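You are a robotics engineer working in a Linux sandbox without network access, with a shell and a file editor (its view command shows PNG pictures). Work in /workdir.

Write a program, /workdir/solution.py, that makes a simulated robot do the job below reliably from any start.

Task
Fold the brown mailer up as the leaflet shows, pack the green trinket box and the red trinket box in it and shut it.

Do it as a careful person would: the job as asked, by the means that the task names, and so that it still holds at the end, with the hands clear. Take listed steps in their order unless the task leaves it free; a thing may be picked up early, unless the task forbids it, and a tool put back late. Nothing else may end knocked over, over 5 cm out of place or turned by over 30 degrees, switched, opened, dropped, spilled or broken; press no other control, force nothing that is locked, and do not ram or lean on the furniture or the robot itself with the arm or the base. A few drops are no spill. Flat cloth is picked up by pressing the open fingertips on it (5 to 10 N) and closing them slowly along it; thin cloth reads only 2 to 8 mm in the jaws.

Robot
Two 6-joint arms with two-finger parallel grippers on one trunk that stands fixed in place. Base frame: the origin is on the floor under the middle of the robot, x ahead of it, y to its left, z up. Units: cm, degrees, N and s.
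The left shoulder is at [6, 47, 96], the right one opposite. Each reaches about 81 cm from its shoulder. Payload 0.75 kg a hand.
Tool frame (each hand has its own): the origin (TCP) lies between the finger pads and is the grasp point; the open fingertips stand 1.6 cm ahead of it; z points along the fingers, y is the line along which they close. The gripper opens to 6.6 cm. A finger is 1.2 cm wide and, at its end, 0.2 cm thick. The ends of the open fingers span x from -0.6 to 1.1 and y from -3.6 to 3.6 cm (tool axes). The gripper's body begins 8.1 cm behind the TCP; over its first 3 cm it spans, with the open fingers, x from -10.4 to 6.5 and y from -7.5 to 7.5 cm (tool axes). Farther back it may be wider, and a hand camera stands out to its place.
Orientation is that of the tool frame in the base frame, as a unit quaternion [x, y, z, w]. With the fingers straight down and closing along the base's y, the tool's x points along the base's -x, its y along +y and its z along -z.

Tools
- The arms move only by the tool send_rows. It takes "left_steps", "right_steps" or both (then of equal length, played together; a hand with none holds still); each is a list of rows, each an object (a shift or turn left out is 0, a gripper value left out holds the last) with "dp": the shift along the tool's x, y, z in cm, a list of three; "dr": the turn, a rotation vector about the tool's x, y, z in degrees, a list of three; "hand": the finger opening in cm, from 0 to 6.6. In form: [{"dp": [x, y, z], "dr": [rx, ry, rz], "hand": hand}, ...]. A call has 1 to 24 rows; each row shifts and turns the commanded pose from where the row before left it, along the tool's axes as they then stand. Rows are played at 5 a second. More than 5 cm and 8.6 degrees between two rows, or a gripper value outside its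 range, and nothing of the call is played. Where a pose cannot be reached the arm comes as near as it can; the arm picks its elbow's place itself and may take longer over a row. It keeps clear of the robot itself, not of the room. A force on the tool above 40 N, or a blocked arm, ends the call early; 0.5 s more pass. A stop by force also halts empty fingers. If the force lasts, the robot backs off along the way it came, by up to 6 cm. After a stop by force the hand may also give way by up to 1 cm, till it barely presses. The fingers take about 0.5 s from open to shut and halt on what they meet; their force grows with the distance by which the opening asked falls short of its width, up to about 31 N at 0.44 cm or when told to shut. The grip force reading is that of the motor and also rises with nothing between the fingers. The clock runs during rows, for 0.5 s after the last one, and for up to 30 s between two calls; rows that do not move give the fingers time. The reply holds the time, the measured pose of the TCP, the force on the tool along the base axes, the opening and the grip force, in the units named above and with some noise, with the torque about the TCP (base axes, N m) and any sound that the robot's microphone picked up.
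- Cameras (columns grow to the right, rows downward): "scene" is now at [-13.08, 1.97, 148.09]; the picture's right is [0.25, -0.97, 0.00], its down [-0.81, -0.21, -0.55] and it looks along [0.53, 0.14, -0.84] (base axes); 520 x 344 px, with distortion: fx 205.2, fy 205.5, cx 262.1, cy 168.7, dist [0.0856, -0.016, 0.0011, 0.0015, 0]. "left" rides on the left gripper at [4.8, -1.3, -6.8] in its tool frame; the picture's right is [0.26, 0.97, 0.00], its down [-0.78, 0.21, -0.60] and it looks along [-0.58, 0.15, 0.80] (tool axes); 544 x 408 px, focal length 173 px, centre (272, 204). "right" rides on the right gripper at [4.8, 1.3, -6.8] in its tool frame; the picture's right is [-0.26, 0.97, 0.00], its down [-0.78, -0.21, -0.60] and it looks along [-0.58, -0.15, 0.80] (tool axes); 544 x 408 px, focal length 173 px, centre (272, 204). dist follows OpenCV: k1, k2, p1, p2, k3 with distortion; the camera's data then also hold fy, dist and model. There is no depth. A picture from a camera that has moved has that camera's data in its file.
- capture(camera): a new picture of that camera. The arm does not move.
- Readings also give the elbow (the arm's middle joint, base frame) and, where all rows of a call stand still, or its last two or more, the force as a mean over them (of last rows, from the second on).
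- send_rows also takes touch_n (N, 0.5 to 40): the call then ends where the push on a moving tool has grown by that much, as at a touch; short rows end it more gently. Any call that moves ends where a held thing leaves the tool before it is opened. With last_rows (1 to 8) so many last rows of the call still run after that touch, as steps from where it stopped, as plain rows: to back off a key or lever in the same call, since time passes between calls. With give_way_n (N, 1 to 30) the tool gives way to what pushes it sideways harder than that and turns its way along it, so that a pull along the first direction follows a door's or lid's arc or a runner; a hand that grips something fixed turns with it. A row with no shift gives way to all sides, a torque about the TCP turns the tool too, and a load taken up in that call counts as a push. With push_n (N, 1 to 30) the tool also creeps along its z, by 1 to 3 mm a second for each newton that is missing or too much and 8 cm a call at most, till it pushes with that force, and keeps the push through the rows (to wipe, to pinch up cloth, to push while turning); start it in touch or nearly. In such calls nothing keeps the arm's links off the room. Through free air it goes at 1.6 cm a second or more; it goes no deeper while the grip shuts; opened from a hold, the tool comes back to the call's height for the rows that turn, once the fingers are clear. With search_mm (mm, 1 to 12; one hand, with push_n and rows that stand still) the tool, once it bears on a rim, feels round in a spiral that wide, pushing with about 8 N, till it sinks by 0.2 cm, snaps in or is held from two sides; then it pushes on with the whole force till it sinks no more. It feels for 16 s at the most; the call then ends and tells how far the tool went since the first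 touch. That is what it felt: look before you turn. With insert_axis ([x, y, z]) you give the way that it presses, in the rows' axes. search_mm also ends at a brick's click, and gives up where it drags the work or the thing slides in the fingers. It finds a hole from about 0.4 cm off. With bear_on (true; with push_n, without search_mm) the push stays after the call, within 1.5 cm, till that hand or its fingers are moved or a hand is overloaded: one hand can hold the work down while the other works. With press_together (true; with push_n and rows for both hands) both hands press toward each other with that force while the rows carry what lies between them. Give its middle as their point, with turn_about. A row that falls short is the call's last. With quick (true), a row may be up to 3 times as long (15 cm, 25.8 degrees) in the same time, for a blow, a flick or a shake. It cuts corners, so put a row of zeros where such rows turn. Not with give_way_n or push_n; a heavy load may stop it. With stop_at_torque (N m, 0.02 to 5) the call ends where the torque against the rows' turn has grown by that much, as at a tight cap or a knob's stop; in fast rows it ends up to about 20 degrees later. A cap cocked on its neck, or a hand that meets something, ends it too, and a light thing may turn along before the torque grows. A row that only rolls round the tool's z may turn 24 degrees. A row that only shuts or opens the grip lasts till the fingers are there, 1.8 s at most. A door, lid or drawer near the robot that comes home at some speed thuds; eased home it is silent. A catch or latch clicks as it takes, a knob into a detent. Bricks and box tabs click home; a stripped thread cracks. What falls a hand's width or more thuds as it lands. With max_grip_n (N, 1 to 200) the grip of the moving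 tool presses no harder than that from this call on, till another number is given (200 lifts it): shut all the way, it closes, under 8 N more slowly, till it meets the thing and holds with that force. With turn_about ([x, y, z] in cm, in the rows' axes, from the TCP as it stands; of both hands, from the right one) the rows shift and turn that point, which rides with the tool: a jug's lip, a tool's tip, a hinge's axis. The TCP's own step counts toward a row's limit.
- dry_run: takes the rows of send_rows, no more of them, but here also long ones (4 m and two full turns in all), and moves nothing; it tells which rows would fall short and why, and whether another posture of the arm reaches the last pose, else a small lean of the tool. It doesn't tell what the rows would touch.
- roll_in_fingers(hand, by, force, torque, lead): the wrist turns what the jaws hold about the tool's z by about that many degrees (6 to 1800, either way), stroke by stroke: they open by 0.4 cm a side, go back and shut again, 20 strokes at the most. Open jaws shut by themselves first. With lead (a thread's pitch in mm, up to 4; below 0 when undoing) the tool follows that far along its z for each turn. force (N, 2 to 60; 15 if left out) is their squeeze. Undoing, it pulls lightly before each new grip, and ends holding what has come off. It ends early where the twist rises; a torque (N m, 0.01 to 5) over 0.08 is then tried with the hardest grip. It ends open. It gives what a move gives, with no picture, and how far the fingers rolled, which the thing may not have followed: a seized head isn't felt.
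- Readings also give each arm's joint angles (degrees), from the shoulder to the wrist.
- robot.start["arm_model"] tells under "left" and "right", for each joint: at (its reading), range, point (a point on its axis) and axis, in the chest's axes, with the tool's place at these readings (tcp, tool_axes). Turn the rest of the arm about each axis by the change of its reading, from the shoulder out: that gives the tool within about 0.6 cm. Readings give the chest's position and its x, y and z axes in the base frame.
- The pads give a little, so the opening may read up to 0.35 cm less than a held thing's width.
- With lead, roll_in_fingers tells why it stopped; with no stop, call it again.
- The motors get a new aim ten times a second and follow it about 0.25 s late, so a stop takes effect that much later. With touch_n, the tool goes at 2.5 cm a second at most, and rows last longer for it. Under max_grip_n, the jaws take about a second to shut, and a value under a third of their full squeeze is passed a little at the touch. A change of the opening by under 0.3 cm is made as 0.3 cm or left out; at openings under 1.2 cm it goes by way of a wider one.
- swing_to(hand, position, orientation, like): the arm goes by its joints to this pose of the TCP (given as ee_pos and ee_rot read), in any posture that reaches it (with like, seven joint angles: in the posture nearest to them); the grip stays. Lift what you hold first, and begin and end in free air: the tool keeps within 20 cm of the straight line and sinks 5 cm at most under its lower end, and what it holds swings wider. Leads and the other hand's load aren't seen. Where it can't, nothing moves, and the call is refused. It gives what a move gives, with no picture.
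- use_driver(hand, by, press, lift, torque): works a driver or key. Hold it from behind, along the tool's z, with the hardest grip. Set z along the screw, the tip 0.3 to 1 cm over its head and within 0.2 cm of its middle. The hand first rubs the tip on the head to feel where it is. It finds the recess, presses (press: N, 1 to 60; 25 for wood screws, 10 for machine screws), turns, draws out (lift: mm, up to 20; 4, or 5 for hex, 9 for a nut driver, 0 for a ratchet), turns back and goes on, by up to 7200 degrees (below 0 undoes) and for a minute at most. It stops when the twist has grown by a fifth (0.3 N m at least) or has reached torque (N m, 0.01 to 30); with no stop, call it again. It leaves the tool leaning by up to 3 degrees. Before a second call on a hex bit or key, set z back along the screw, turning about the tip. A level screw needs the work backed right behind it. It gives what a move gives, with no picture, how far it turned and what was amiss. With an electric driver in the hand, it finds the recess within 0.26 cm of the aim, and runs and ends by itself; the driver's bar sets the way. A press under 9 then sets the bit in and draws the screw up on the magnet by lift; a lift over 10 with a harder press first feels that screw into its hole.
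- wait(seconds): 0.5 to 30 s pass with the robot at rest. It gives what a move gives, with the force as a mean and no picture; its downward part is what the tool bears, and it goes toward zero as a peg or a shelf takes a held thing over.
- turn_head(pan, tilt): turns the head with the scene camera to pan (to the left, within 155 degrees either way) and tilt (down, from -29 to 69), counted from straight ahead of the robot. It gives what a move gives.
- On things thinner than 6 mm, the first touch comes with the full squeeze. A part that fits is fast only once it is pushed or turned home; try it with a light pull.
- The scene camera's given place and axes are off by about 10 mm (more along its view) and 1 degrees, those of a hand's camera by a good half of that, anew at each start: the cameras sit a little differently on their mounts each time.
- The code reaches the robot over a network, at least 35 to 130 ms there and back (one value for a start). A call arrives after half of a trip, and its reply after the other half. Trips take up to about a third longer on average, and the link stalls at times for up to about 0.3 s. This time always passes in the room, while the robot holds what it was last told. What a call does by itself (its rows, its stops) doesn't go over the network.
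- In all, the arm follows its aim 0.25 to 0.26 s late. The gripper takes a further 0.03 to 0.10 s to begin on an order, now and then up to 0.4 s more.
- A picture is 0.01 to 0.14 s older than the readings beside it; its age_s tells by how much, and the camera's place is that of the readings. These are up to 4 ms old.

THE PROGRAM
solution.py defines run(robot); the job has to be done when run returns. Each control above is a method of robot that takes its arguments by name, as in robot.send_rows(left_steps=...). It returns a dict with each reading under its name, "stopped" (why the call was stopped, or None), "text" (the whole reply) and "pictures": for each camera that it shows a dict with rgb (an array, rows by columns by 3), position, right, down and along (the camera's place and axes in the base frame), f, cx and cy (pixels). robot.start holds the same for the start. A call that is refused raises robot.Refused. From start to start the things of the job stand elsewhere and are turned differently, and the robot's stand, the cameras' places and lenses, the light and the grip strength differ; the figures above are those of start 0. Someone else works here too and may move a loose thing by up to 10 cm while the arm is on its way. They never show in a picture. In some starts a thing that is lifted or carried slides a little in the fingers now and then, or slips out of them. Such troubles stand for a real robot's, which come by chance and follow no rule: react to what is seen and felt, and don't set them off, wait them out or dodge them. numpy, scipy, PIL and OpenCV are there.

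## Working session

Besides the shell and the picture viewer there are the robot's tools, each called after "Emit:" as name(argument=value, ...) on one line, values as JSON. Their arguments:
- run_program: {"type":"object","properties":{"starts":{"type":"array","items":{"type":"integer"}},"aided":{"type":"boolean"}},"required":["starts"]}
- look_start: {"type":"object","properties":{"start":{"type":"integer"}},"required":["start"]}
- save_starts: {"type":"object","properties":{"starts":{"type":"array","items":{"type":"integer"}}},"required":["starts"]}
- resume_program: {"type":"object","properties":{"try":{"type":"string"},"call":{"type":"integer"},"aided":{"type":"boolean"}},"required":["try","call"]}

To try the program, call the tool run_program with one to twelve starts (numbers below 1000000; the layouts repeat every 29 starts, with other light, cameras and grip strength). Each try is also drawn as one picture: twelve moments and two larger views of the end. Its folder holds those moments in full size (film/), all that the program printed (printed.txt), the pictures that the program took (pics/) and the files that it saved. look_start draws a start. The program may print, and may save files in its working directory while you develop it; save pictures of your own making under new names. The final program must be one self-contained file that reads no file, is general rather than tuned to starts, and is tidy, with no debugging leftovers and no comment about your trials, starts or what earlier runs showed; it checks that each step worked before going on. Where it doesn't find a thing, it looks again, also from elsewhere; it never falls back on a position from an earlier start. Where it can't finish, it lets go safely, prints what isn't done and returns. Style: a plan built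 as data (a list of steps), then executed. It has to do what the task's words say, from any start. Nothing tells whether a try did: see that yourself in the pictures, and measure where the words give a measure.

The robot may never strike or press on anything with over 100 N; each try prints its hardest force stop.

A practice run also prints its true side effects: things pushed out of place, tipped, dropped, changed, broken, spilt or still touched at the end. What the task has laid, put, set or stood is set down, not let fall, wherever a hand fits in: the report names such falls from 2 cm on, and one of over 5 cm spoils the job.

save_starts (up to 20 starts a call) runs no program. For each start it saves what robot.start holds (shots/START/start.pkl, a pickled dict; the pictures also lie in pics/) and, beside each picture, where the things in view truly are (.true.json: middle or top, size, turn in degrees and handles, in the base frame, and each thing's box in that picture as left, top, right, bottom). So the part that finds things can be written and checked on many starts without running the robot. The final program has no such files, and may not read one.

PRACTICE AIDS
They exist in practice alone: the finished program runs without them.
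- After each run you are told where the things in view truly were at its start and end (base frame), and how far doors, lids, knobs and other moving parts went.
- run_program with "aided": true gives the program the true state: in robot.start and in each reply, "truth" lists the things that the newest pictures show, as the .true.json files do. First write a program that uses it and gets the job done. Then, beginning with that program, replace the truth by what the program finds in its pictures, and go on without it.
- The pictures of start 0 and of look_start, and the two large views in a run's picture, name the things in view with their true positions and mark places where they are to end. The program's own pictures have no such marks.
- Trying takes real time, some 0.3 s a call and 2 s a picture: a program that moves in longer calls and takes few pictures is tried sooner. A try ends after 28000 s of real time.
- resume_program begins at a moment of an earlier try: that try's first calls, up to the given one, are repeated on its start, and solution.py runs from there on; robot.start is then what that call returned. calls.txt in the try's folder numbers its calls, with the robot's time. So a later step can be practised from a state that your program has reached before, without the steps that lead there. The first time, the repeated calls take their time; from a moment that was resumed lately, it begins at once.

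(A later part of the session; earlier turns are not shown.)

```bash
cd /workdir; ls dev runs; cat dev/build.sh 2>/dev/null || cat build.sh
```

```text
dev:
arm.py
base.py
cal.pkl
dbg.py
e1.py
e2.py
e3.py
e4.py
e5.py
fitfinger.py
kin.py
lib.py
model.py
mont.py
mounts.pkl
outline.py
rec.py
setup.py
t1.py
t2.py
t3.py
util.py
vision.py

runs:
003_start10
004_start4
005_start4
006_start0
006_start21
006_start4
006_start7
007_start4
#!/bin/bash
# usage: build.sh main.py [statefile]
cd /workdir/dev; cat base.py kin.py model.py vision.py arm.py rec.py dbg.py setup.py $EXTRA > ../solution.py
if [ -n "$2" ]; then n=$(basename $2 .txt); echo "RESUME = (${n##*_}, $(cat ../$2))" >> ../solution.py; echo "resume at call ${n##*_}"; fi
cat $1 >> ../solution.py; python3 -m py_compile ../solution.py
```

```bash
cd /workdir/dev; cat base.py kin.py model.py
```

```text
import math
import numpy as np
import cv2
from scipy.spatial.transform import Rotation as Rot

def unit(v):
    v = np.asarray(v, float); return v / np.linalg.norm(v)
def frame(z, y=None, x=None):
    z = unit(z)
    if y is not None:
        y = unit(np.asarray(y, float) - z * np.dot(y, z)); x = np.cross(y, z)
    else:
        x = unit(np.asarray(x, float) - z * np.dot(x, z)); y = np.cross(z, x)
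    return np.column_stack([x, y, z])
def rv(R): return np.degrees(cv2.Rodrigues(np.ascontiguousarray(R))[0].ravel()) if 0 < np.trace(R) < 2.999 else Rot.from_matrix(R).as_rotvec(degrees=True)
def rot(v): return cv2.Rodrigues(np.radians(np.asarray(v, float)))[0]
def Rz(a): return rot([0, 0, a])
def ortho(M):
    u, _, vt = np.linalg.svd(M); return u @ vt
def sind(a): return math.sin(math.radians(a))
def cosd(a): return math.cos(math.radians(a))
UP = np.array([0, 0, 1.0])
CAM_R = {'left': ortho(np.array([[0.26, 0.97, 0], [-0.78, 0.21, -0.6], [-0.58, 0.15, 0.8]]).T),
         'right': ortho(np.array([[-0.26, 0.97, 0], [-0.78, -0.21, -0.6], [-0.58, -0.15, 0.8]]).T)}
CAM_P = {'left': np.array([4.8, -1.3, -6.8]), 'right': np.array([4.8, 1.3, -6.8])}
SH = {'left': np.array([6, 47, 96.]), 'right': np.array([6, -47, 96.])}

SIGN = {'left': -1.0, 'right': 1.0}
R_TOOL = np.array([[0, 0, 1.], [0, 1, 0], [-1, 0, 0]])
UPPER, BEND, FORE, HAND = 30.594, 11.31, 30.0, 19.97
def _r(ax, a):
    c, s = math.cos(math.radians(a)), math.sin(math.radians(a))
    if ax == 0: return np.array([[1, 0, 0], [0, c, -s], [0, s, c]])
    if ax == 1: return np.array([[c, 0, s], [0, 1, 0], [-s, 0, c]])
    return np.array([[c, -s, 0], [s, c, 0], [0, 0, 1]])
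def chain(h, q):
    s = SIGN[h]; A = _r(2, s * q[0]); B = A @ _r(1, q[1] + BEND); C = A @ _r(1, q[1] + q[2] - 90)
    D = C @ _r(0, s * q[3]); E = D @ _r(1, q[4]); F = E @ _r(0, s * q[5])
    el = SH[h] + UPPER * B[:, 2]; wr = el + FORE * C[:, 0]; p = wr + HAND * E[:, 0]
    axes = np.array([s * A[:, 2], A[:, 1], A[:, 1], s * C[:, 0], D[:, 1], s * E[:, 0]])
    return p, F @ R_TOOL, axes, np.array([SH[h], SH[h], el, wr, wr, wr])
def ik(h, p, R):
    s = SIGN[h]; w = np.asarray(p) - HAND * R[:, 2] - SH[h]; r = math.hypot(w[0], w[1]); d = math.hypot(r, w[2])
    c = (d * d - UPPER ** 2 - FORE ** 2) / (2 * UPPER * FORE)
    if abs(c) > 1: return None
    e = math.acos(c); a = math.atan2(r, w[2]) - math.atan2(FORE * math.sin(e), UPPER + FORE * math.cos(e))
    head = math.degrees(math.atan2(w[1], w[0])); q1 = math.degrees(a) - BEND; q2 = math.degrees(e) + BEND
    W = (_r(2, head) @ _r(1, q1 + q2 - 90)).T @ R @ R_TOOL.T
    return np.array([s * head, q1, q2, s * math.degrees(math.atan2(W[1, 0], -W[2, 0])), math.degrees(math.acos(max(-1, min(1, W[0, 0])))), s * math.degrees(math.atan2(W[0, 1], W[0, 2]))])
def joints(rep, h):
    j = rep[h + '_joint angles']; return np.array(j[:2] + j[3:], float)

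TABLE_Z, THICK = 74.0, 0.28
def _arc(cx, cy, r, a0, a1, n):
    return [(cx + r * math.cos(a), cy + r * math.sin(a)) for a in np.radians(np.linspace(a0, a1, n))]
def _sym(half):
    return half + [(-x, y) for x, y in half[::-1]]
def _panels():
    P = {'floor': (None, None, None, _sym([(8.33, -5.65), (8.33, 5.65)])),
         'F': ('floor', (0, -5.65), (-1, 0), _sym(_arc(0, -10.97, 1.0, 80, 0, 4) + [(8.05, -10.97), (8.05, -5.65)])),
         'B': ('floor', (0, 5.65), (1, 0), _sym([(8.05, 5.65), (8.05, 10.94)])),
         'L': ('B', (0, 10.94), (1, 0), _sym([(7.22, 10.94), (7.22, 21.91)])),
         'T': ('L', (0, 21.91), (1, 0), _sym([(6.72, 21.91)] + _arc(4.85, 24.83, 1.87, 0, 90, 5)))}
    ear = [(8.0, 5.98), (12.9, 5.98), (13.35, 6.4), (13.35, 9.2), (10.8, 10.6), (8.0, 10.75)]
    tab = [(19.57, 1.9), (19.9, 2.05), (19.9, 3.8), (19.57, 3.95), (19.57, 5.08), (14.3, 5.35)]
    for side, s in (('l', -1), ('r', 1)):
        for name, parent, x, poly in (
                ('fe', 'F', 8.0, [(x, -y) for x, y in ear[::-1]]), ('be', 'B', 8.0, ear),
                ('o', 'floor', 8.33, [(8.33, -5.65), (9.0, -5.8), (13.63, -5.8), (13.63, 5.8), (9.0, 5.8), (8.33, 5.65)]),
                ('t', side + 'o', 13.63, [(13.63, -5.35), (14.3, -5.35), (14.3, 5.35), (13.63, 5.35)]),
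                ('i', side + 't', 14.3, [(x, -y) for x, y in tab[::-1]] + tab),
                ('w', 'L', 7.2, [(7.2, 11.2), (8.3, 11.65), (9.5, 12.6), (10.5, 14.0), (11.6, 15.9), (11.6, 19.85), (7.2, 21.3)])):
            P[side + name] = (parent, (s * x, 0), (0, -s), [(s * u, v) for u, v in poly][::s])
    return P
PANELS = _panels()
NAMES = list(PANELS)
IDX = {n: i for i, n in enumerate(NAMES)}
SLOTS = [[(sx * x, sy * y) for x, y in ((7.47, 1.8), (7.47, 4.2), (7.95, 4.2), (7.95, 1.8))][::sx * sy] for sx in (1, -1) for sy in (1, -1)]
LINEAGE = np.zeros((len(NAMES), len(NAMES)), bool)
for _n in NAMES[1:]:
    LINEAGE[IDX[_n]] = LINEAGE[IDX[PANELS[_n][0]]]; LINEAGE[IDX[_n], IDX[_n]] = True
def _rim(step=0.45):
    pts, out, owner = [], [], []
    for k, poly in [(IDX[n], PANELS[n][3]) for n in NAMES] + [(0, s) for s in SLOTS]:
        for a, b in zip(np.array(poly), np.roll(poly, -1, 0)):
            L = np.linalg.norm(b - a); n = int(L / step)
            for i in range(n if L > 0.5 else 0):
                pts.append(a + (b - a) * (i + 0.5) / n); out.append([(b - a)[1] / L, -(b - a)[0] / L]); owner.append(k)
    pts, out, n = np.array(pts), np.array(out), len(pts)
    face = np.repeat([1.0, -1.0], n)
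    return np.c_[np.tile(pts, (2, 1)), face * THICK / 2], np.c_[np.tile(out, (2, 1)), 0 * face], face, np.tile(owner, 2)
RIM, RIM_OUT, RIM_FACE, RIM_OWNER = _rim()
LABELS = np.full((840, 840), -1, np.int16)
for _k, _poly in [(IDX[n], PANELS[n][3]) for n in NAMES] + [(-1, s) for s in SLOTS]:
    cv2.fillPoly(LABELS, [np.round((np.array(_poly) + [21, 13]) * 20 * 16).astype(np.int32)], _k, shift=4)

class Mailer:
    """Place of the floor panel and the angle of each crease (0 is flat)."""
    def __init__(s, pos, R, ang=None):
        s.pos = np.array(pos, float); s.R = np.array(R, float); s.ang = np.zeros(len(NAMES)) if ang is None else np.array(ang, float)
    def copy(s, **ang):
        m = Mailer(s.pos, s.R, s.ang)
        for n, a in ang.items(): m[n] = a
        return m
    def __getitem__(s, n): return s.ang[IDX[n]]
    def __setitem__(s, n, a): s.ang[IDX[n]] = a
    @property
    def yaw(s): return math.degrees(math.atan2(s.R[1, 0], s.R[0, 0]))
    def frames(s):
        n = len(NAMES); R = np.zeros((n, 3, 3)); t = np.zeros((n, 3)); ax = np.zeros((n, 3)); pv = np.zeros((n, 3))
        R[0], t[0] = s.R, s.pos
        for k in range(1, n):
            parent, p, a, _ = PANELS[NAMES[k]]; j = IDX[parent]; p = np.array([*p, 0.0]); a = np.array([*a, 0.0])
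            R[k] = R[j] @ (_r(0, a[0] * s.ang[k]) if a[0] else _r(1, a[1] * s.ang[k]))
            pv[k] = R[j] @ p + t[j]; t[k] = pv[k] - R[k] @ p; ax[k] = R[j] @ a
        return R, t, ax, pv
    def at(s, name, x, y, z=0.0):
        R, t, _, _ = s.frames(); return R[IDX[name]] @ [x, y, z] + t[IDX[name]]
    def __str__(s):
        return ' '.join('%s=%.0f' % (n, s[n]) for n in NAMES[1:] if abs(s[n]) > 1.5) + ' | %s %.1f' % (s.pos, s.yaw)

def cast(frames, eye, rays):
    """Depth and number of the first panel that each ray meets."""
    R, t = frames[:2]; o = np.einsum('kji,kj->ki', R, eye - t); d = np.einsum('kji,nj->kni', R, rays)
    z = -o[:, None, 2] / np.where(abs(d[..., 2]) < 1e-9, 1e-9, d[..., 2])
    u = np.clip((o[:, None, :2] + d[..., :2] * z[..., None] + [21, 13]) * 20 + 0.5, 0, 839).astype(int)
    z = np.where((LABELS[u[..., 1], u[..., 0]] == np.arange(len(R))[:, None]) & (z > 0), z, np.inf)
    return z.min(0), z.argmin(0)
```

```bash
cd /workdir/dev; cat vision.py arm.py
```

```text
FINGER = np.array([[1.491, 1.47, -1.5], [0.863, 0.174, 1.516], [0.863, 0, 1.516], [-0.096, 0, 1.491], [-1.675, 0.429, -3.0]])
def sample(img, uv):
    uv = np.asarray(uv, np.float32); flat = uv.reshape(-1, uv.shape[-2], 2) if uv.ndim > 2 else uv[None]
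    out = cv2.remap(img, flat[..., 0], flat[..., 1], cv2.INTER_LINEAR, borderMode=cv2.BORDER_REPLICATE)
    return out.reshape(uv.shape[:-1] + img.shape[2:])
def ramp(x, a, b): return np.clip((x - a) / (b - a), 0, 1)
def chroma(rgb):
    g = np.log(cv2.GaussianBlur(rgb.astype(np.float32), (0, 0), 0.7) + 4)
    return np.dstack([g[..., 0] - g[..., 1], g[..., 1] - g[..., 2]])

class View:
    """A picture with the place of its camera."""
    def __init__(s, pic, eye, axes):
        s.rgb = pic['rgb']; s.eye = np.array(eye, float); s.axes = np.array(axes, float)
        s.f = np.array([pic['f'], pic.get('fy', pic['f'])]); s.c = np.array([pic['cx'], pic['cy']]) - 0.5
        s.dist = pic.get('dist'); s.eye0, s.axes0 = s.eye.copy(), s.axes.copy()
        s.info = np.diag(1 / np.array([1.5] * 3 + [4.0] * 3) ** 2)
        s.img = cv2.GaussianBlur(s.rgb.astype(np.float32), (0, 0), 0.5); s.hidden = np.zeros(s.rgb.shape[:2], np.uint8)
    def project(s, X):
        x = (np.asarray(X) - s.eye) @ s.axes; u = x[..., :2] / np.maximum(x[..., 2:], 0.05)
        if s.dist is not None:
            k1, k2, p1, p2, k3 = s.dist; a, b = u[..., 0], u[..., 1]; r = np.minimum(a * a + b * b, 3.0); k = 1 + r * (k1 + r * (k2 + r * k3))
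            u = np.stack([a * k + 2 * p1 * a * b + p2 * (r + 2 * a * a), b * k + p1 * (r + 2 * b * b) + 2 * p2 * a * b], -1)
        return s.c + s.f * u
    def classify(s, tint=(0, 0)):
        c = chroma(s.rgb) - np.array(tint, np.float32); lum = s.img.mean(-1); seen = 1.0 - s.hidden
        card = ramp(c[..., 0], 0.0, 0.1) * ramp(c[..., 1], 0.03, 0.12) * ramp(c[..., 0], 0.7, 0.55) * ramp(lum, 8, 16)
        green = ramp(c[..., 0], -0.1, -0.25) * ramp(c[..., 1], -0.12, -0.04) * ramp(lum, 8, 14)
        pale = ramp(lum, 85, 110) * ramp(c[..., 0], 0.12, 0.05)
        s.kind = (np.dstack([card, np.maximum(green, pale), green]) * seen[..., None]).astype(np.float32)
    def inside(s, u, margin=4):
        h, w = s.rgb.shape[:2]
        return (u[..., 0] > margin) & (u[..., 0] < w - 1 - margin) & (u[..., 1] > margin) & (u[..., 1] < h - 1 - margin)

def rim_points(frames, ix):
    R, t = frames[:2]; k = RIM_OWNER[ix]
    return np.einsum('nij,nj->ni', R[k], RIM[ix]) + t[k]
def outline(v, frames):
    """The card's visible contour: rim numbers, pixels, outward normals and whether more card lies behind."""
    R = frames[0][RIM_OWNER]; X = rim_points(frames, slice(None)); d = X - v.eye; z = d @ v.axes[:, 2]
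    out = np.einsum('nij,nj->ni', R, RIM_OUT); up = R[:, :, 2] * RIM_FACE[:, None]; u = v.project(X)
    ix = np.flatnonzero(((d * out).sum(1) * (d * up).sum(1) < 0) & (z > 1.5) & v.inside(u))
    X, d, z, u, out, up = X[ix], d[ix], z[ix], u[ix], out[ix], up[ix]
    tang = np.cross(up, out); side = np.cross(d, tang); side /= np.linalg.norm(side, axis=1)[:, None] + 1e-9
    side *= np.sign((side * (out + up)).sum(1))[:, None]
    t2 = v.project(X + 0.02 * tang) - u; length = np.linalg.norm(t2, axis=1) + 1e-9; n = np.c_[t2[:, 1], -t2[:, 0]] / length[:, None]
    n *= np.sign((n * (v.project(X + 0.02 * side) - u)).sum(1))[:, None]
    px = (z / v.f[0])[:, None]; rays = np.vstack([d, d + side * px * 2.5])
    depth, panel = cast(frames, v.eye, rays); m = len(ix); dist = np.linalg.norm(d, axis=1)
    gap = (depth[m:] - 1) * dist; behind = np.isfinite(gap)
    ok = ((depth[:m] - 1) * dist > -0.25) & (gap > 0.7) & (length > 0.04)
    return ix[ok], u[ok], n[ok], behind[ok]
def find_edges(v, frames, reach, inner=True):
    ix, u, n, behind = outline(v, frames)
    if not inner: ix, u, n, behind = ix[~behind], u[~behind], n[~behind], behind[~behind]
    if len(ix) == 0: return ix, u, n, np.zeros(0)
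    s = np.arange(-reach - 3, reach + 4.0); P = u[:, None] + n[:, None] * s[:, None]; t = np.c_[-n[:, 1], n[:, 0]][:, None]
    rgb = sum(sample(v.img, P + k * t) for k in (-1.2, 0, 1.2)) / 3; kind = sample(v.kind, P) * v.inside(P, 0)[..., None]
    before = lambda a: (a[:, 1:-5] + a[:, 2:-4]) / 2; after = lambda a: (a[:, 4:-2] + a[:, 5:-1]) / 2
    card, back = kind[..., 0], kind[..., 1]; lum = np.log(rgb.mean(-1) + 6)
    step = abs(after(lum) - before(lum)); both = np.minimum(before(card), after(card))
    score = np.where(behind[:, None], both * step / (step + 0.1), before(card) * after(back))
    score = score * (1 - 0.4 * (s[3:-3] / (reach + 0.5)) ** 2); k = score.argmax(1); i = np.arange(len(k))
    win = rgb[i[:, None], k[:, None] + np.arange(7)]; dc = win[:, 5:].mean(1) - win[:, :2].mean(1)
    g = np.maximum((np.diff(win, axis=1) * dc[:, None]).sum(-1), 0); g = np.maximum(g - 0.15 * g.max(1, keepdims=True), 0)
    off = s[k + 3] + (g * (np.arange(6) - 2.5)).sum(1) / (g.sum(1) + 1e-6)
    w = np.where(behind, 0.3 * ramp(score[i, k], 0.25, 0.6), ramp(score[i, k], 0.25, 0.6)); ok = w > 0
    return ix[ok], (u + n * off[:, None])[ok], n[ok], w[ok]

def fit(m, views, spread, reaches=(12, 8, 5, 3, 3), move=(1.0, 3.0), lift=(0.02, 0.1), inner=True):
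    """Fit the mailer and the cameras' places to the edges in the views. Returns the mailer and its covariance."""
    m0, m = m, m.copy(); n = len(NAMES); size = 5 + n + 6 * len(views); deg = math.pi / 180
    sd = np.r_[move[0], move[0], lift[0], lift[1], lift[1], move[1], [spread.get(k, spread.get('*', 0.01)) for k in NAMES[1:]]]
    for reach in reaches:
        frames = m.frames(); found = [find_edges(v, frames, reach, inner and reach < 9) for v in views]
        for it in range(3):
            frames = m.frames(); H = np.zeros((size, size)); g = np.zeros(size); own = np.arange(5 + n)
            H[own, own] = 1 / sd ** 2; g[own] = np.r_[m.pos - m0.pos, rv(m.R @ m0.R.T), (m.ang - m0.ang)[1:]] / sd ** 2
            for j, (v, (ix, target, normal, w)) in enumerate(zip(views, found)):
                cam = 5 + n + 6 * j + np.arange(6); H[np.ix_(cam, cam)] += v.info
                g[cam] += v.info @ np.r_[v.eye - v.eye0, rv(v.axes @ v.axes0.T)]
                v.support = 0.0; v.hits = np.zeros(n)
                if len(ix) == 0: continue
                X = rim_points(frames, ix); u = v.project(X); r = ((u - target) * normal).sum(1)
                G = np.stack([((v.project(X + 0.01 * e) - u) * normal).sum(1) * 100 for e in np.eye(3)], 1)
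                hinge = (np.cross(X[:, None] - frames[3][None, 1:], G[:, None]) * frames[2][None, 1:]).sum(-1) * LINEAGE[RIM_OWNER[ix], 1:]
                J = np.c_[G, np.cross(X - m.pos, G) * deg, hinge * deg, -G, -np.cross(X - v.eye, G) * deg]
                scale = max(0.8, reach / 3.5); W = w / (1 + (r / scale) ** 2) ** 2 / (1.2 * scale ** 0.5) ** 2
                both = np.r_[own, cam]; H[np.ix_(both, both)] += J.T @ (J * W[:, None]); g[both] += J.T @ (W * r)
                v.hits = np.bincount(RIM_OWNER[ix], w * (abs(r) < 1.2), n); v.support = float(v.hits.sum())
            d = -np.linalg.solve(H, g)
            m.pos += d[:3]; m.R = rot(d[3:6]) @ m.R; m.ang[1:] += d[6:5 + n]
            for v, e in zip(views, d[5 + n:].reshape(-1, 6)):
                v.eye = v.eye + e[:3]; v.axes = rot(e[3:]) @ v.axes
    return m, np.linalg.inv(H)

TIP = np.array([0.38, 0, 1.51])
STIFF = np.radians([43, 265, 227, 10, 37, 10.4])
class Trouble(Exception):
    pass
def jacobian(h, q, point=None):
    p, R, ax, pt = chain(h, q); p = p + R @ TIP if point is None else point
    return np.vstack([np.cross(ax, p - pt).T * math.pi / 180, ax.T])

class Arm:
    """One arm. Its poses are true poses of the point between the fingertips."""
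    def __init__(s, h):
        s.h = h; s.zero = np.zeros(6); s.base = np.zeros(3); s.tip = TIP.copy(); s.cam_p = CAM_P[h]; s.cam_R = CAM_R[h]
        s.band = np.array([0.12, 0.6, 0.4, 0.15, 0.1, 0.2]); s.sag = np.zeros(6); s.side = np.zeros(6); s.load = np.zeros(3)
    def read(s, rep):
        s.raw = np.array(rep[s.h + '_ee_pos'], float), Rot.from_quat(rep[s.h + '_ee_rot']).as_matrix()
        j = joints(rep, s.h); q = ik(s.h, *s.raw); s.q = j if q is None or abs(q - j).max() > 1 else q
        s.opening = rep[s.h + '_opening']; s.force = np.array(rep[s.h + '_ft_force'], float)
    def pose(s, q=None):
        p, R = chain(s.h, (s.q if q is None else q) + s.zero)[:2]; return p + R @ s.tip + s.base, R
    def solve(s, p, R):
        q = ik(s.h, np.asarray(p) - R @ s.tip - s.base, R); return None if q is None else q - s.zero
    def camera(s, q=None):
        p, R = s.pose(q); return p + R @ (s.cam_p - TIP), R @ s.cam_R
    def aims(s, path, loads):
        """Joint commands that make up for sag and friction and press with the given loads."""
        out, side, last = [], s.side.copy(), s.goal
        for q, load in zip(path, loads):
            push = jacobian(s.h, q)[:3].T @ load * (180 / math.pi / 100) / STIFF
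            before = jacobian(s.h, last)[:3].T @ s.load * (180 / math.pi / 100) / STIFF
            side = np.clip(side + (q - last + push - before) / 0.15, -1, 1); last, s.load = q, np.array(load, float)
            out.append(q + push + s.sag + s.band * side)
        s.side, s.goal = side, last
        return out

class Rig:
    """The robot, seen as two calibrated arms."""
    def __init__(s, robot):
        s.robot = robot; s.left, s.right = s.arms = Arm('left'), Arm('right'); s.take(robot.start)
        for a in s.arms: s.sync(a)
    def other(s, a): return s.arms[a is s.left]
    def take(s, rep, tag=''):
        if 'left_ee_pos' in rep:
            s.last = rep
            for a in s.arms: a.read(rep)
        record(s, rep, tag)
        return rep
    def sync(s, a):
        a.cmd, a.goal, a.side, a.load = a.raw, a.q.copy(), np.zeros(6), np.zeros(3)
    def swing(s, a, q):
        p, R = chain(a.h, q)[:2]
        s.take(s.robot.swing_to(hand=a.h, position=p.tolist(), orientation=Rot.from_matrix(R).as_quat().tolist(), like=[q[0], q[1], 0, *q[2:]]))
        s.sync(a); a.cmd, a.goal = (p, R), np.array(q, float)
    def play(s, plans, **options):
        """plans: {arm: [(joints, opening or None, load)]}, one entry for each row."""
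        n = max(len(p) for p in plans.values())
        plans = {a: p + [(p[-1][0], None, p[-1][2])] * (n - len(p)) for a, p in plans.items()}
        aims = {a: [chain(a.h, q)[:2] for q in a.aims([r[0] for r in p], [r[2] for r in p])] for a, p in plans.items()}
        for i in range(0, n, 24):
            steps = {}
            for a, p in plans.items():
                steps[a.h + '_steps'] = rows = []
                for (pos, R), (_, opening, _) in zip(aims[a][i:i + 24], p[i:i + 24]):
                    rows.append({'dp': (a.cmd[1].T @ (pos - a.cmd[0])).tolist(), 'dr': rv(a.cmd[1].T @ R).tolist()}); a.cmd = pos, R
                    if opening is not None: rows[-1]['hand'] = float(np.clip(opening, 0, 6.6))
            rep = s.take(s.robot.send_rows(**steps, **options))
            short = [a for a in plans if any(k.startswith(a.h + ' hand out of reach') for k in rep)]
            if rep['stopped'] or short:
                log('STOP', rep['stopped'], [v for k, v in rep.items() if 'out of reach' in k])
                for a in plans: s.sync(a)
                return False
        return True
    def rows(s, a, marks, speed=3.5, turn=6.0, straight=True):
        """Rows through the marks (position, axes[, opening[, load]]), straight or by the joints."""
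        out, q0, load0 = [], a.goal, a.load
        for mark in marks:
            p, R, opening, load = (*mark, None, None)[:4]; load = np.zeros(3) if load is None else np.asarray(load, float)
            q1 = a.solve(p, R); p0, R0 = a.pose(q0); w = rv(R @ R0.T)
            if q1 is None: raise Trouble('a pose is out of reach')
            if straight:
                n = max(1, math.ceil(max(np.linalg.norm(p - p0) / speed, np.linalg.norm(w) / turn, np.linalg.norm(load - load0) / 4) - 1e-6))
                path = [a.solve(p0 + (p - p0) * t, rot(w * t) @ R0) for t in np.arange(1, n + 1) / n]
                if any(q is None for q in path): raise Trouble('a path is out of reach')
            else:
                path = s.blend(a, q0, q1, speed, turn); n = len(path)
            out += [(q, opening if i == 0 else None, load0 + (load - load0) * (i + 1) / n) for i, q in enumerate(path)]
            q0, load0 = q1, load
        return out
    def blend(s, a, q0, q1, speed=3.5, turn=6.0):
        poses = [a.pose(q0 + (q1 - q0) * t) for t in np.linspace(0, 1, 9)]
        n = max(1, math.ceil(8 * max(max(np.linalg.norm(u[0] - v[0]) / speed, np.linalg.norm(rv(u[1].T @ v[1])) / turn) for u, v in zip(poses, poses[1:]))))
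        return [q0 + (q1 - q0) * (i + 1) / n for i in range(n)]
    def move(s, a, marks, speed=3.5, turn=6.0, straight=True, **options):
        return s.play({a: s.rows(a, marks, speed, turn, straight)}, **options)
    def settle(s, a, tol=0.1, tries=4):
        """In free air: bring the tool to its goal, and learn how the arm sags here."""
        for _ in range(tries):
            miss = a.goal - a.q; off = jacobian(a.h, a.q) @ miss
            if np.linalg.norm(off[:3]) < tol and np.linalg.norm(off[3:]) < 1.0: return
            back = miss * a.side < 0
            a.sag = a.sag + miss * np.where(back, 0.5, 1.0)
            a.side = np.where(abs(miss) > 0.08, np.sign(miss), a.side)
            s.play({a: [(a.goal, None, np.zeros(3))]})
    def grip(s, a, opening, **options):
        return s.play({a: [(a.goal, opening, a.load), (a.goal, None, a.load)]}, **options)
    def picture(s, name, tag=''):
        return s.take(s.robot.capture(camera=name), tag)['pictures'][name]
    def view(s, a, pic=None, sure=(0.12, 0.25), tag=''):
        v = View(pic or s.picture(a.h, tag), *a.camera()); v.info = np.diag(1 / np.repeat(sure, 3) ** 2); v.arm = a; v.q = a.q.copy()
        v.hidden = finger_mask(a, v, a.opening); v.classify()
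        return v

def finger_pixels(h, mount, X, view):
    x = (X - CAM_P[h] - mount[:3]) @ (rot(mount[3:]) @ CAM_R[h]); return view.c + view.f * x[..., :2] / x[..., 2:]
def finger_edges(h, mount, opening, view):
    U, N = [], []
    for side in (1, -1):
        P = (FINGER + [0, opening / 2, 0]) * [1, side, 1]
        for i, t in ((0, np.linspace(0.06, 0.94, 14)), (2, np.linspace(0.25, 0.75, 5)), (3, np.linspace(0.06, 0.94, 18))):
            u = finger_pixels(h, mount, P[i] + (P[i + 1] - P[i]) * t[:, None], view); d = unit(u[-1] - u[0])
            U.append(u); N.append(np.tile(np.array([-d[1], d[0]]) * side, (len(t), 1)))
    return np.vstack(U), np.vstack(N)
def finger_mask(a, view, opening):
    mask = np.zeros(view.rgb.shape[:2], np.uint8)
    body = np.vstack([FINGER, [[1.5, 0.3, -1.5], [2.3, 0.5, -3.2], [2.3, 2.2, -3.2], [-1.9, 2.2, -4.4], [-1.9, 0.6, -4.4], [2.4, 0.6, -5.8], [2.4, 2.2, -5.8]]])
    for side in (1, -1):
        x = ((body + [0, opening / 2, 0]) * [1, side, 1] - a.cam_p) @ a.cam_R; u = view.c + view.f * x[:, :2] / np.maximum(x[:, 2:], 0.4)
        for part in (u[:6], u[[0, 4, 5, 6, 7, 8, 9, 10, 11]]): cv2.fillConvexPoly(mask, cv2.convexHull(np.round(part).astype(np.int32)), 1)
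    return cv2.dilate(mask, np.ones((3, 3), np.uint8))
def find_mount(a, shots):
    """Where the camera sits on the hand, from the fingers' outline. shots: [(opening, view)]."""
    view = shots[0][1]; groups = {}
    for opening, v in shots: groups.setdefault(round(opening), []).append((opening, v.rgb))
    images = [(np.mean([o for o, _ in g]), np.max([im for _, im in g], 0).astype(np.float32).mean(-1)) for g in groups.values()]
    mount, rng = np.zeros(6), np.random.default_rng(0); sd = np.array([0.55, 0.55, 0.6, 0.45, 0.45, 0.45])
    for width, spread, count in ((5, 1.0, 700), (3, 0.3, 250), (1.5, 0.1, 200)):
        soft = [(o, cv2.GaussianBlur(np.log(g + 10), (0, 0), width * 0.7)) for o, g in images]
        def score(x):
            edges = [(g, *finger_edges(a.h, x, o, view)) for o, g in soft]
            return sum(np.clip(sample(g, U + N * width) - sample(g, U - N * width), -1, 1).sum() for g, U, N in edges)
        best = score(mount)
        for i in range(count):
            x = rng.normal(size=6) * sd * spread if spread == 1 and i < 400 else mount + rng.normal(size=6) * sd * spread * 0.3
            if score(x) > best: best, mount = score(x), x
    for reach in (7, 5, 3, 3):
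        found, t = [], np.arange(-reach, reach + 0.01, 0.25)
        for o, g in images:
            U, N = finger_edges(a.h, mount, o, view); line = sample(cv2.GaussianBlur(g, (0, 0), 0.6), U[:, None] + N[:, None] * t[:, None])
            d = line[:, 4:] - line[:, :-4]; top = d.max(1, keepdims=True)
            w = np.maximum(d - 0.6 * top, 0) * (abs(np.arange(d.shape[1]) - d.argmax(1)[:, None]) < 6)
            found.append((o, U + N * ((w * t[2:-2]).sum(1) / (w.sum(1) + 1e-9))[:, None], N, ramp(top[:, 0], 5, 20)))
        miss = lambda x: np.concatenate([((finger_edges(a.h, x, o, view)[0] - T) * N).sum(1) * w for o, T, N, w in found] + [0.3 * x / sd])
        for _ in range(3):
            r = miss(mount); J = np.array([(miss(mount + 1e-3 * e) - r) * 1e3 for e in np.eye(6)]).T
            w = 1 / (1 + (r * 5 / reach) ** 2); w[-6:] = 1; mount = mount - np.linalg.solve(J.T @ (J * w[:, None]), J.T @ (w * r))
    a.cam_p, a.cam_R = CAM_P[a.h] + mount[:3], rot(mount[3:]) @ CAM_R[a.h]
    log('mount', a.h, mount, np.median(abs(r)))
    return np.median(abs(r)) < 0.6

def calibrate(rig, m, views):
    """Joint offsets of both arms and the flat blank's place, from views of it."""
    n = 12; sd = np.r_[5.0, 5, 10, np.tile([2.0, 1.2, 1.5, 3.5, 3, 2.5] + [0.1] * 3 + [0.06] * 3, 2)]; x = np.zeros(3 + 2 * n); m0 = m.copy()
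    def apply(x):
        for a, y in zip(rig.arms, x[3:].reshape(2, n)): a.zero, a.base, a.tip = y[:6], y[6:9], TIP + y[9:]
        return Mailer(m0.pos + [x[0], x[1], 0], Rz(x[2]) @ m0.R)
    for reaches, sure in (((36, 26, 18, 12, 8, 5, 3), (1.5, 4.0)), ((14, 9, 6, 4, 3), (0.7, 1.5)), ((5, 3, 3), (0.7, 1.5))):
        seen = []
        for v in views:
            v.eye0, v.axes0 = v.eye, v.axes = v.arm.camera(v.q); v.info = np.diag(1 / np.repeat(sure, 3) ** 2)
            C = fit(m, [v], {}, reaches, (1e-3, 1e-3), (1e-3, 1e-3), False)[1][-6:, -6:]
            if v.support > 30: seen.append((v, (v.eye - m.pos) @ m.R, m.R.T @ v.axes, np.linalg.cholesky(np.linalg.inv(4 * C + np.diag(np.repeat([0.05, 0.1], 3) ** 2))).T))
        def miss(x):
            mm = apply(x); out = []
            for v, eye, axes, W in seen:
                e, A = v.arm.camera(v.q); out.append(W @ np.r_[e - mm.pos - mm.R @ eye, rv(A @ (mm.R @ axes).T)])
            return np.array(out).reshape(-1, 6)
        for it in range(8):
            r = miss(x); J = np.array([(miss(x + 1e-2 * e) - r).ravel() * 100 for e in np.eye(len(x))]).T
            size = np.linalg.norm(r, axis=1); w = np.repeat(1 / (1 + (size / max(3.0, 1.5 * np.median(size))) ** 2) ** 2, 6)
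            x = x - np.linalg.solve(J.T @ (J * w[:, None]) + np.diag(1 / sd ** 2), J.T @ (w * r.ravel()) + x / sd ** 2)
        m = apply(x); log('cal', size.round(1), [int(v.support) for v in views])
    log('cal', m, x[3:15], x[15:])
    return m, [sum(v.arm is a and e < 5 for (v, *_), e in zip(seen, size)) for a in rig.arms]
```

```bash
cd /workdir/dev; cat rec.py dbg.py setup.py e5.py util.py lib.py
```

```text
import pickle
np.set_printoptions(precision=2, suppress=True, linewidth=200)
LOG = []; OUT = []
def log(*a):
    if not OUT: OUT.append(open('out.txt', 'w', buffering=1))
    print(*a, file=OUT[0])
def record(rig, rep, tag):
    LOG.append((tag, {k: v for k, v in rep.items() if k != 'text'}, {a.h: {k: (v.copy() if hasattr(v, 'copy') else v) for k, v in a.__dict__.items()} for a in rig.arms}))
def save_log(): pickle.dump(LOG, open('log.pkl', 'wb'))
SHORT = {'front wall': 'F', 'back wall': 'B', 'lid': 'L', 'tuck flap': 'T'}
for _s in ('left', 'right'):
    for _n, _a in [('front ear', 'fe'), ('back ear', 'be'), ('outer wall', 'o'), ('wall top', 't'), ('inner wall', 'i'), ('lid wing', 'w')]:
        SHORT[_s + ' ' + _n] = _s[0] + _a
def truth_now(): return LOG[-1][1].get('truth', [])
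def angles():
    T = {t['name'].replace('brown mailer', '').strip() or 'floor': t for t in truth_now()}
    s = ' '.join('%s=%.0f' % (SHORT[n], t['now']) for n, t in sorted(T.items()) if n in SHORT and abs(t['now']) > 0.7)
    if 'floor' in T: s += ' | %s %s t%s' % (T['floor']['centre'], T['floor']['yaw'], T['floor']['tilt'])
    return s
def show(rig, a, m, tag=''):
    p, R = a.pose(); g = a.pose(a.goal)[0]; o = m.pos * [1, 1, 0] + TABLE_Z * UP
    log('%s %s #%d tip' % (tag, a.h[0], len(LOG) - 1), (p - o) @ m.R, 'err', (p - g) @ m.R, 'F', (a.force @ m.R).round(0), 'o%.2f' % a.opening, angles(), *[v for k, v in rig.last.items() if 'sound' in k or 'hear' in k])

def overlay(v, m, k=2):
    im = cv2.resize(v.rgb, None, fx=k, fy=k, interpolation=cv2.INTER_CUBIC)
    ix, u, n, behind = outline(v, m.frames())
    for p, bh in zip(u, behind): cv2.circle(im, tuple(np.round((p + .5) * k - .5).astype(int).tolist()), 1, (0, 0, 255) if bh else (255, 0, 0), -1)
    return im
def true_mailer(truth, m=None):
    T = {t['name'].replace('brown mailer', '').strip() or 'floor': t for t in truth}
    m = Mailer([0, 0, 0], np.eye(3)) if m is None else m.copy()
    if 'floor' in T: m.pos = np.r_[T['floor']['centre'][:2], TABLE_Z + THICK / 2]; m.R = Rz(T['floor']['yaw'])
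    for n, t in T.items():
        if n in SHORT: m[SHORT[n]] = t['now']
    if 'floor' in T and T['floor']['tilt'] == 0:
        fl = [(np.array(t['centre'][:2]), n) for n, t in T.items() if n in SHORT and not np.any(abs(m.ang[LINEAGE[IDX[SHORT[n]]]]) > 1)]
        if len(fl) > 3:
            CEN = dict(F=(0, -8.3), B=(0, 8.3), L=(0, 16.44), T=(0, 24.2), rfe=(10.46, -8.17), rbe=(10.46, 8.17), ro=(11, 0), rt=(13.98, 0), ri=(16.9, 0), rw=(9.13, 16.55))
            CEN.update({'l' + k[1:]: (-x, y) for k, (x, y) in list(CEN.items()) if k[0] == 'r'})
            A = np.array([complex(*CEN[SHORT[n]]) for p, n in fl] + [0]); B = np.array([complex(*p) for p, n in fl] + [complex(*m.pos[:2])])
            r = ((B - B.mean()) * np.conj(A - A.mean())).sum(); r /= abs(r); c = B.mean() - r * A.mean()
            m.pos[:2] = c.real, c.imag; m.R = Rz(np.degrees(np.angle(r)))
    return m

def stance(h, p, lean, swing, spin):
    """Tool axes at p: leaning away from the shoulder, swung to the left of that, and spun about the fingers."""
    d = np.asarray(p) - SH[h]
    return Rz(math.degrees(math.atan2(d[1], d[0]))) @ rot([swing, -lean, 0]) @ np.diag([-1.0, 1, -1]) @ Rz(spin)
def park(rig, a):
    p = np.array([33, 30 * -SIGN[a.h], 104.0]); rig.move(a, [(p, stance(a.h, p, 10, 0, 0))], straight=False)
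def setup(rig, m):
    for a in rig.arms[::-1]:
        q = a.q.copy(); p, R = chain(a.h, q)[:2]
        if q[0] < 0: q[5] += 20 - q[0]; q[0] = 20
        else: q = ik(a.h, p + [0, 0, 2], R)
        rig.swing(a, q); log('swing', a.h, a.q - q)
    views = []
    for a in rig.arms:
        park(rig, rig.other(a)); s = SIGN[a.h]; shots = []
        for k, (lean, swing, spin, high) in enumerate(((10, 0, 0, 16), (35, -20, 60, 11), (20, 20, 110, 14), (40, 5, 10, 9), (25, 22, -60, 12), (15, -22, -110, 13))):
            for extra in range(0, 45, 5):
                R = stance(a.h, m.pos, lean + extra, s * swing, s * spin); C = R @ a.cam_R
                look = unit(C[:, 2] - 0.45 * C[:, 1]); look = unit(look + np.array([0, 0, -1.0]))
                p = m.pos + m.R @ [0, 3, 0] - look * (high + 6) / -look[2] - R @ (a.cam_p - TIP)
                p[2] = max(p[2], TABLE_Z + 9); p[0] = max(p[0], 30); p[:2] -= max(0, p[:2] @ [0.7, 0.7] - 44) * np.array([0.7, 0.7]); q = a.solve(p, R)
                if q is not None and q[1] < 64 and q[4] > 18: break
            else: continue
            rig.move(a, [(p, R, (6.6, 4.0)[k % 2])], straight=False); log('free', a.h, a.q - a.goal, a.side); rig.settle(a, 0.3, 1)
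            shots.append((a.opening, rig.view(a, tag='cal')))
        find_mount(a, shots)
        for o, v in shots: v.hidden = finger_mask(a, v, o); v.classify()
        views += [v for o, v in shots]
    m, good = calibrate(rig, m, views); log(good)
    return m
def dump_state(rig, m):
    return repr(({a.h: {k: np.asarray(getattr(a, k)).tolist() for k in ('zero', 'base', 'tip', 'cam_p', 'cam_R', 'sag', 'side', 'load', 'goal')} | {'cmd': [x.tolist() for x in a.cmd]} for a in rig.arms}, m.pos.tolist(), m.R.tolist(), m.ang.tolist()))
def checkpoint(rig, m, name):
    open('state_%s_%d.txt' % (name, BASE[0] + len(LOG) - 1), 'w').write(dump_state(rig, m))
BASE = [0]
def restore(rig):
    BASE[0], (arms, pos, R, ang) = RESUME
    for a in rig.arms:
        for k, v in arms[a.h].items(): setattr(a, k, tuple(np.array(x) for x in v) if k == 'cmd' else np.array(v))
    return Mailer(pos, R, ang)
def run(robot):
    try:
        rig = Rig(robot); m = true_mailer(truth_now()); log(m)
        m.pos[:2] += [0.8, -0.7]; m.R = Rz(2) @ m.R
        m = setup(rig, m); checkpoint(rig, m, 'cal'); log(angles())
    finally:
        save_log()
import pickle,json,numpy as np,cv2
from PIL import Image
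def load(s): return pickle.load(open(f'/workdir/shots/{s}/start.pkl','rb'))
def truth(s):
    T={}
    for c in ['scene','left','right']:
        for t in json.load(open(f'/workdir/shots/{s}/pics/000_{c}.true.json'))['things']: T[t['name']]=t
    return T
def proj(p,X):
    X=np.asarray(X,float)-p['position']; x=X@p['right'];y=X@p['down'];z=X@p['along']
    z=np.where(z>1e-3,z,1e-3);x=x/z;y=y/z
    if 'dist' in p:
        k1,k2,p1,p2,k3=p['dist']; r=x*x+y*y; f=1+k1*r+k2*r*r+k3*r**3
        f=np.where(r>4,100,f)
        x,y=x*f+2*p1*x*y+p2*(r+2*x*x),y*f+p1*(r+2*y*y)+2*p2*x*y
    return np.stack([p['cx']+p['f']*x,p['cy']+p.get('fy',p['f'])*y],-1)
def top(p,z,x0,x1,y0,y1,s):
    X,Y=np.meshgrid(np.arange(x1,x0,-1/s),np.arange(y1,y0,-1/s),indexing='ij')
    uv=proj(p,np.stack([X,Y,0*X+z],-1)).astype(np.float32)
    return cv2.remap(p['rgb'],uv[...,0],uv[...,1],cv2.INTER_LINEAR)
import glob
def rundir(n): return glob.glob(f'/workdir/runs/{n[0]:03d}_start{n[1]}' if isinstance(n,tuple) else f'/workdir/runs/{int(n):03d}_*')[0]
def tile(ims,cols,scale=1,out='/workdir/view/a.png'):
    h=max(i.shape[0] for i in ims); w=max(i.shape[1] for i in ims)
    rows=(len(ims)+cols-1)//cols; W=np.zeros((rows*h,cols*w,3),np.uint8)
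    for k,i in enumerate(ims): W[k//cols*h:k//cols*h+i.shape[0],k%cols*w:k%cols*w+i.shape[1]]=i[...,:3]
    if scale!=1: W=cv2.resize(W,None,fx=scale,fy=scale,interpolation=cv2.INTER_CUBIC if scale>1 else cv2.INTER_AREA)
    Image.fromarray(W).save(out)
def rpic(f):
    p={k:(np.array(v) if isinstance(v,list) else v) for k,v in json.load(open(f[:-4]+'.json')).items()}; p['rgb']=np.array(Image.open(f).convert('RGB')); p['name']=f.split('/')[-1][:-4]; return p
def pics(n): return [rpic(f) for f in sorted(glob.glob(rundir(n)+'/pics/*.png'))]
def gam(im,g=0.6): return (255*(im/255.)**g).astype(np.uint8)

def shots(n,tag=None):
    out=[];last=None
    for t,rep,cmd in pickle.load(open(rundir(n)+'/log.pkl','rb')):
        if 'left_ee_pos' in rep: last=rep
        for c,p in rep.get('pictures',{}).items():
            if tag is None or t==tag: out.append(dict(p,cam=c,rep=last,tag=t,truth=rep.get('truth')))
    return out
import sys; sys.path.insert(0,'/workdir/dev')
from util import *
for f in ('base','kin','model','vision','arm','rec','dbg','setup'): exec(compile(open(f'/workdir/dev/{f}.py').read(),f,'exec'))
OUT.append(sys.stdout)
```

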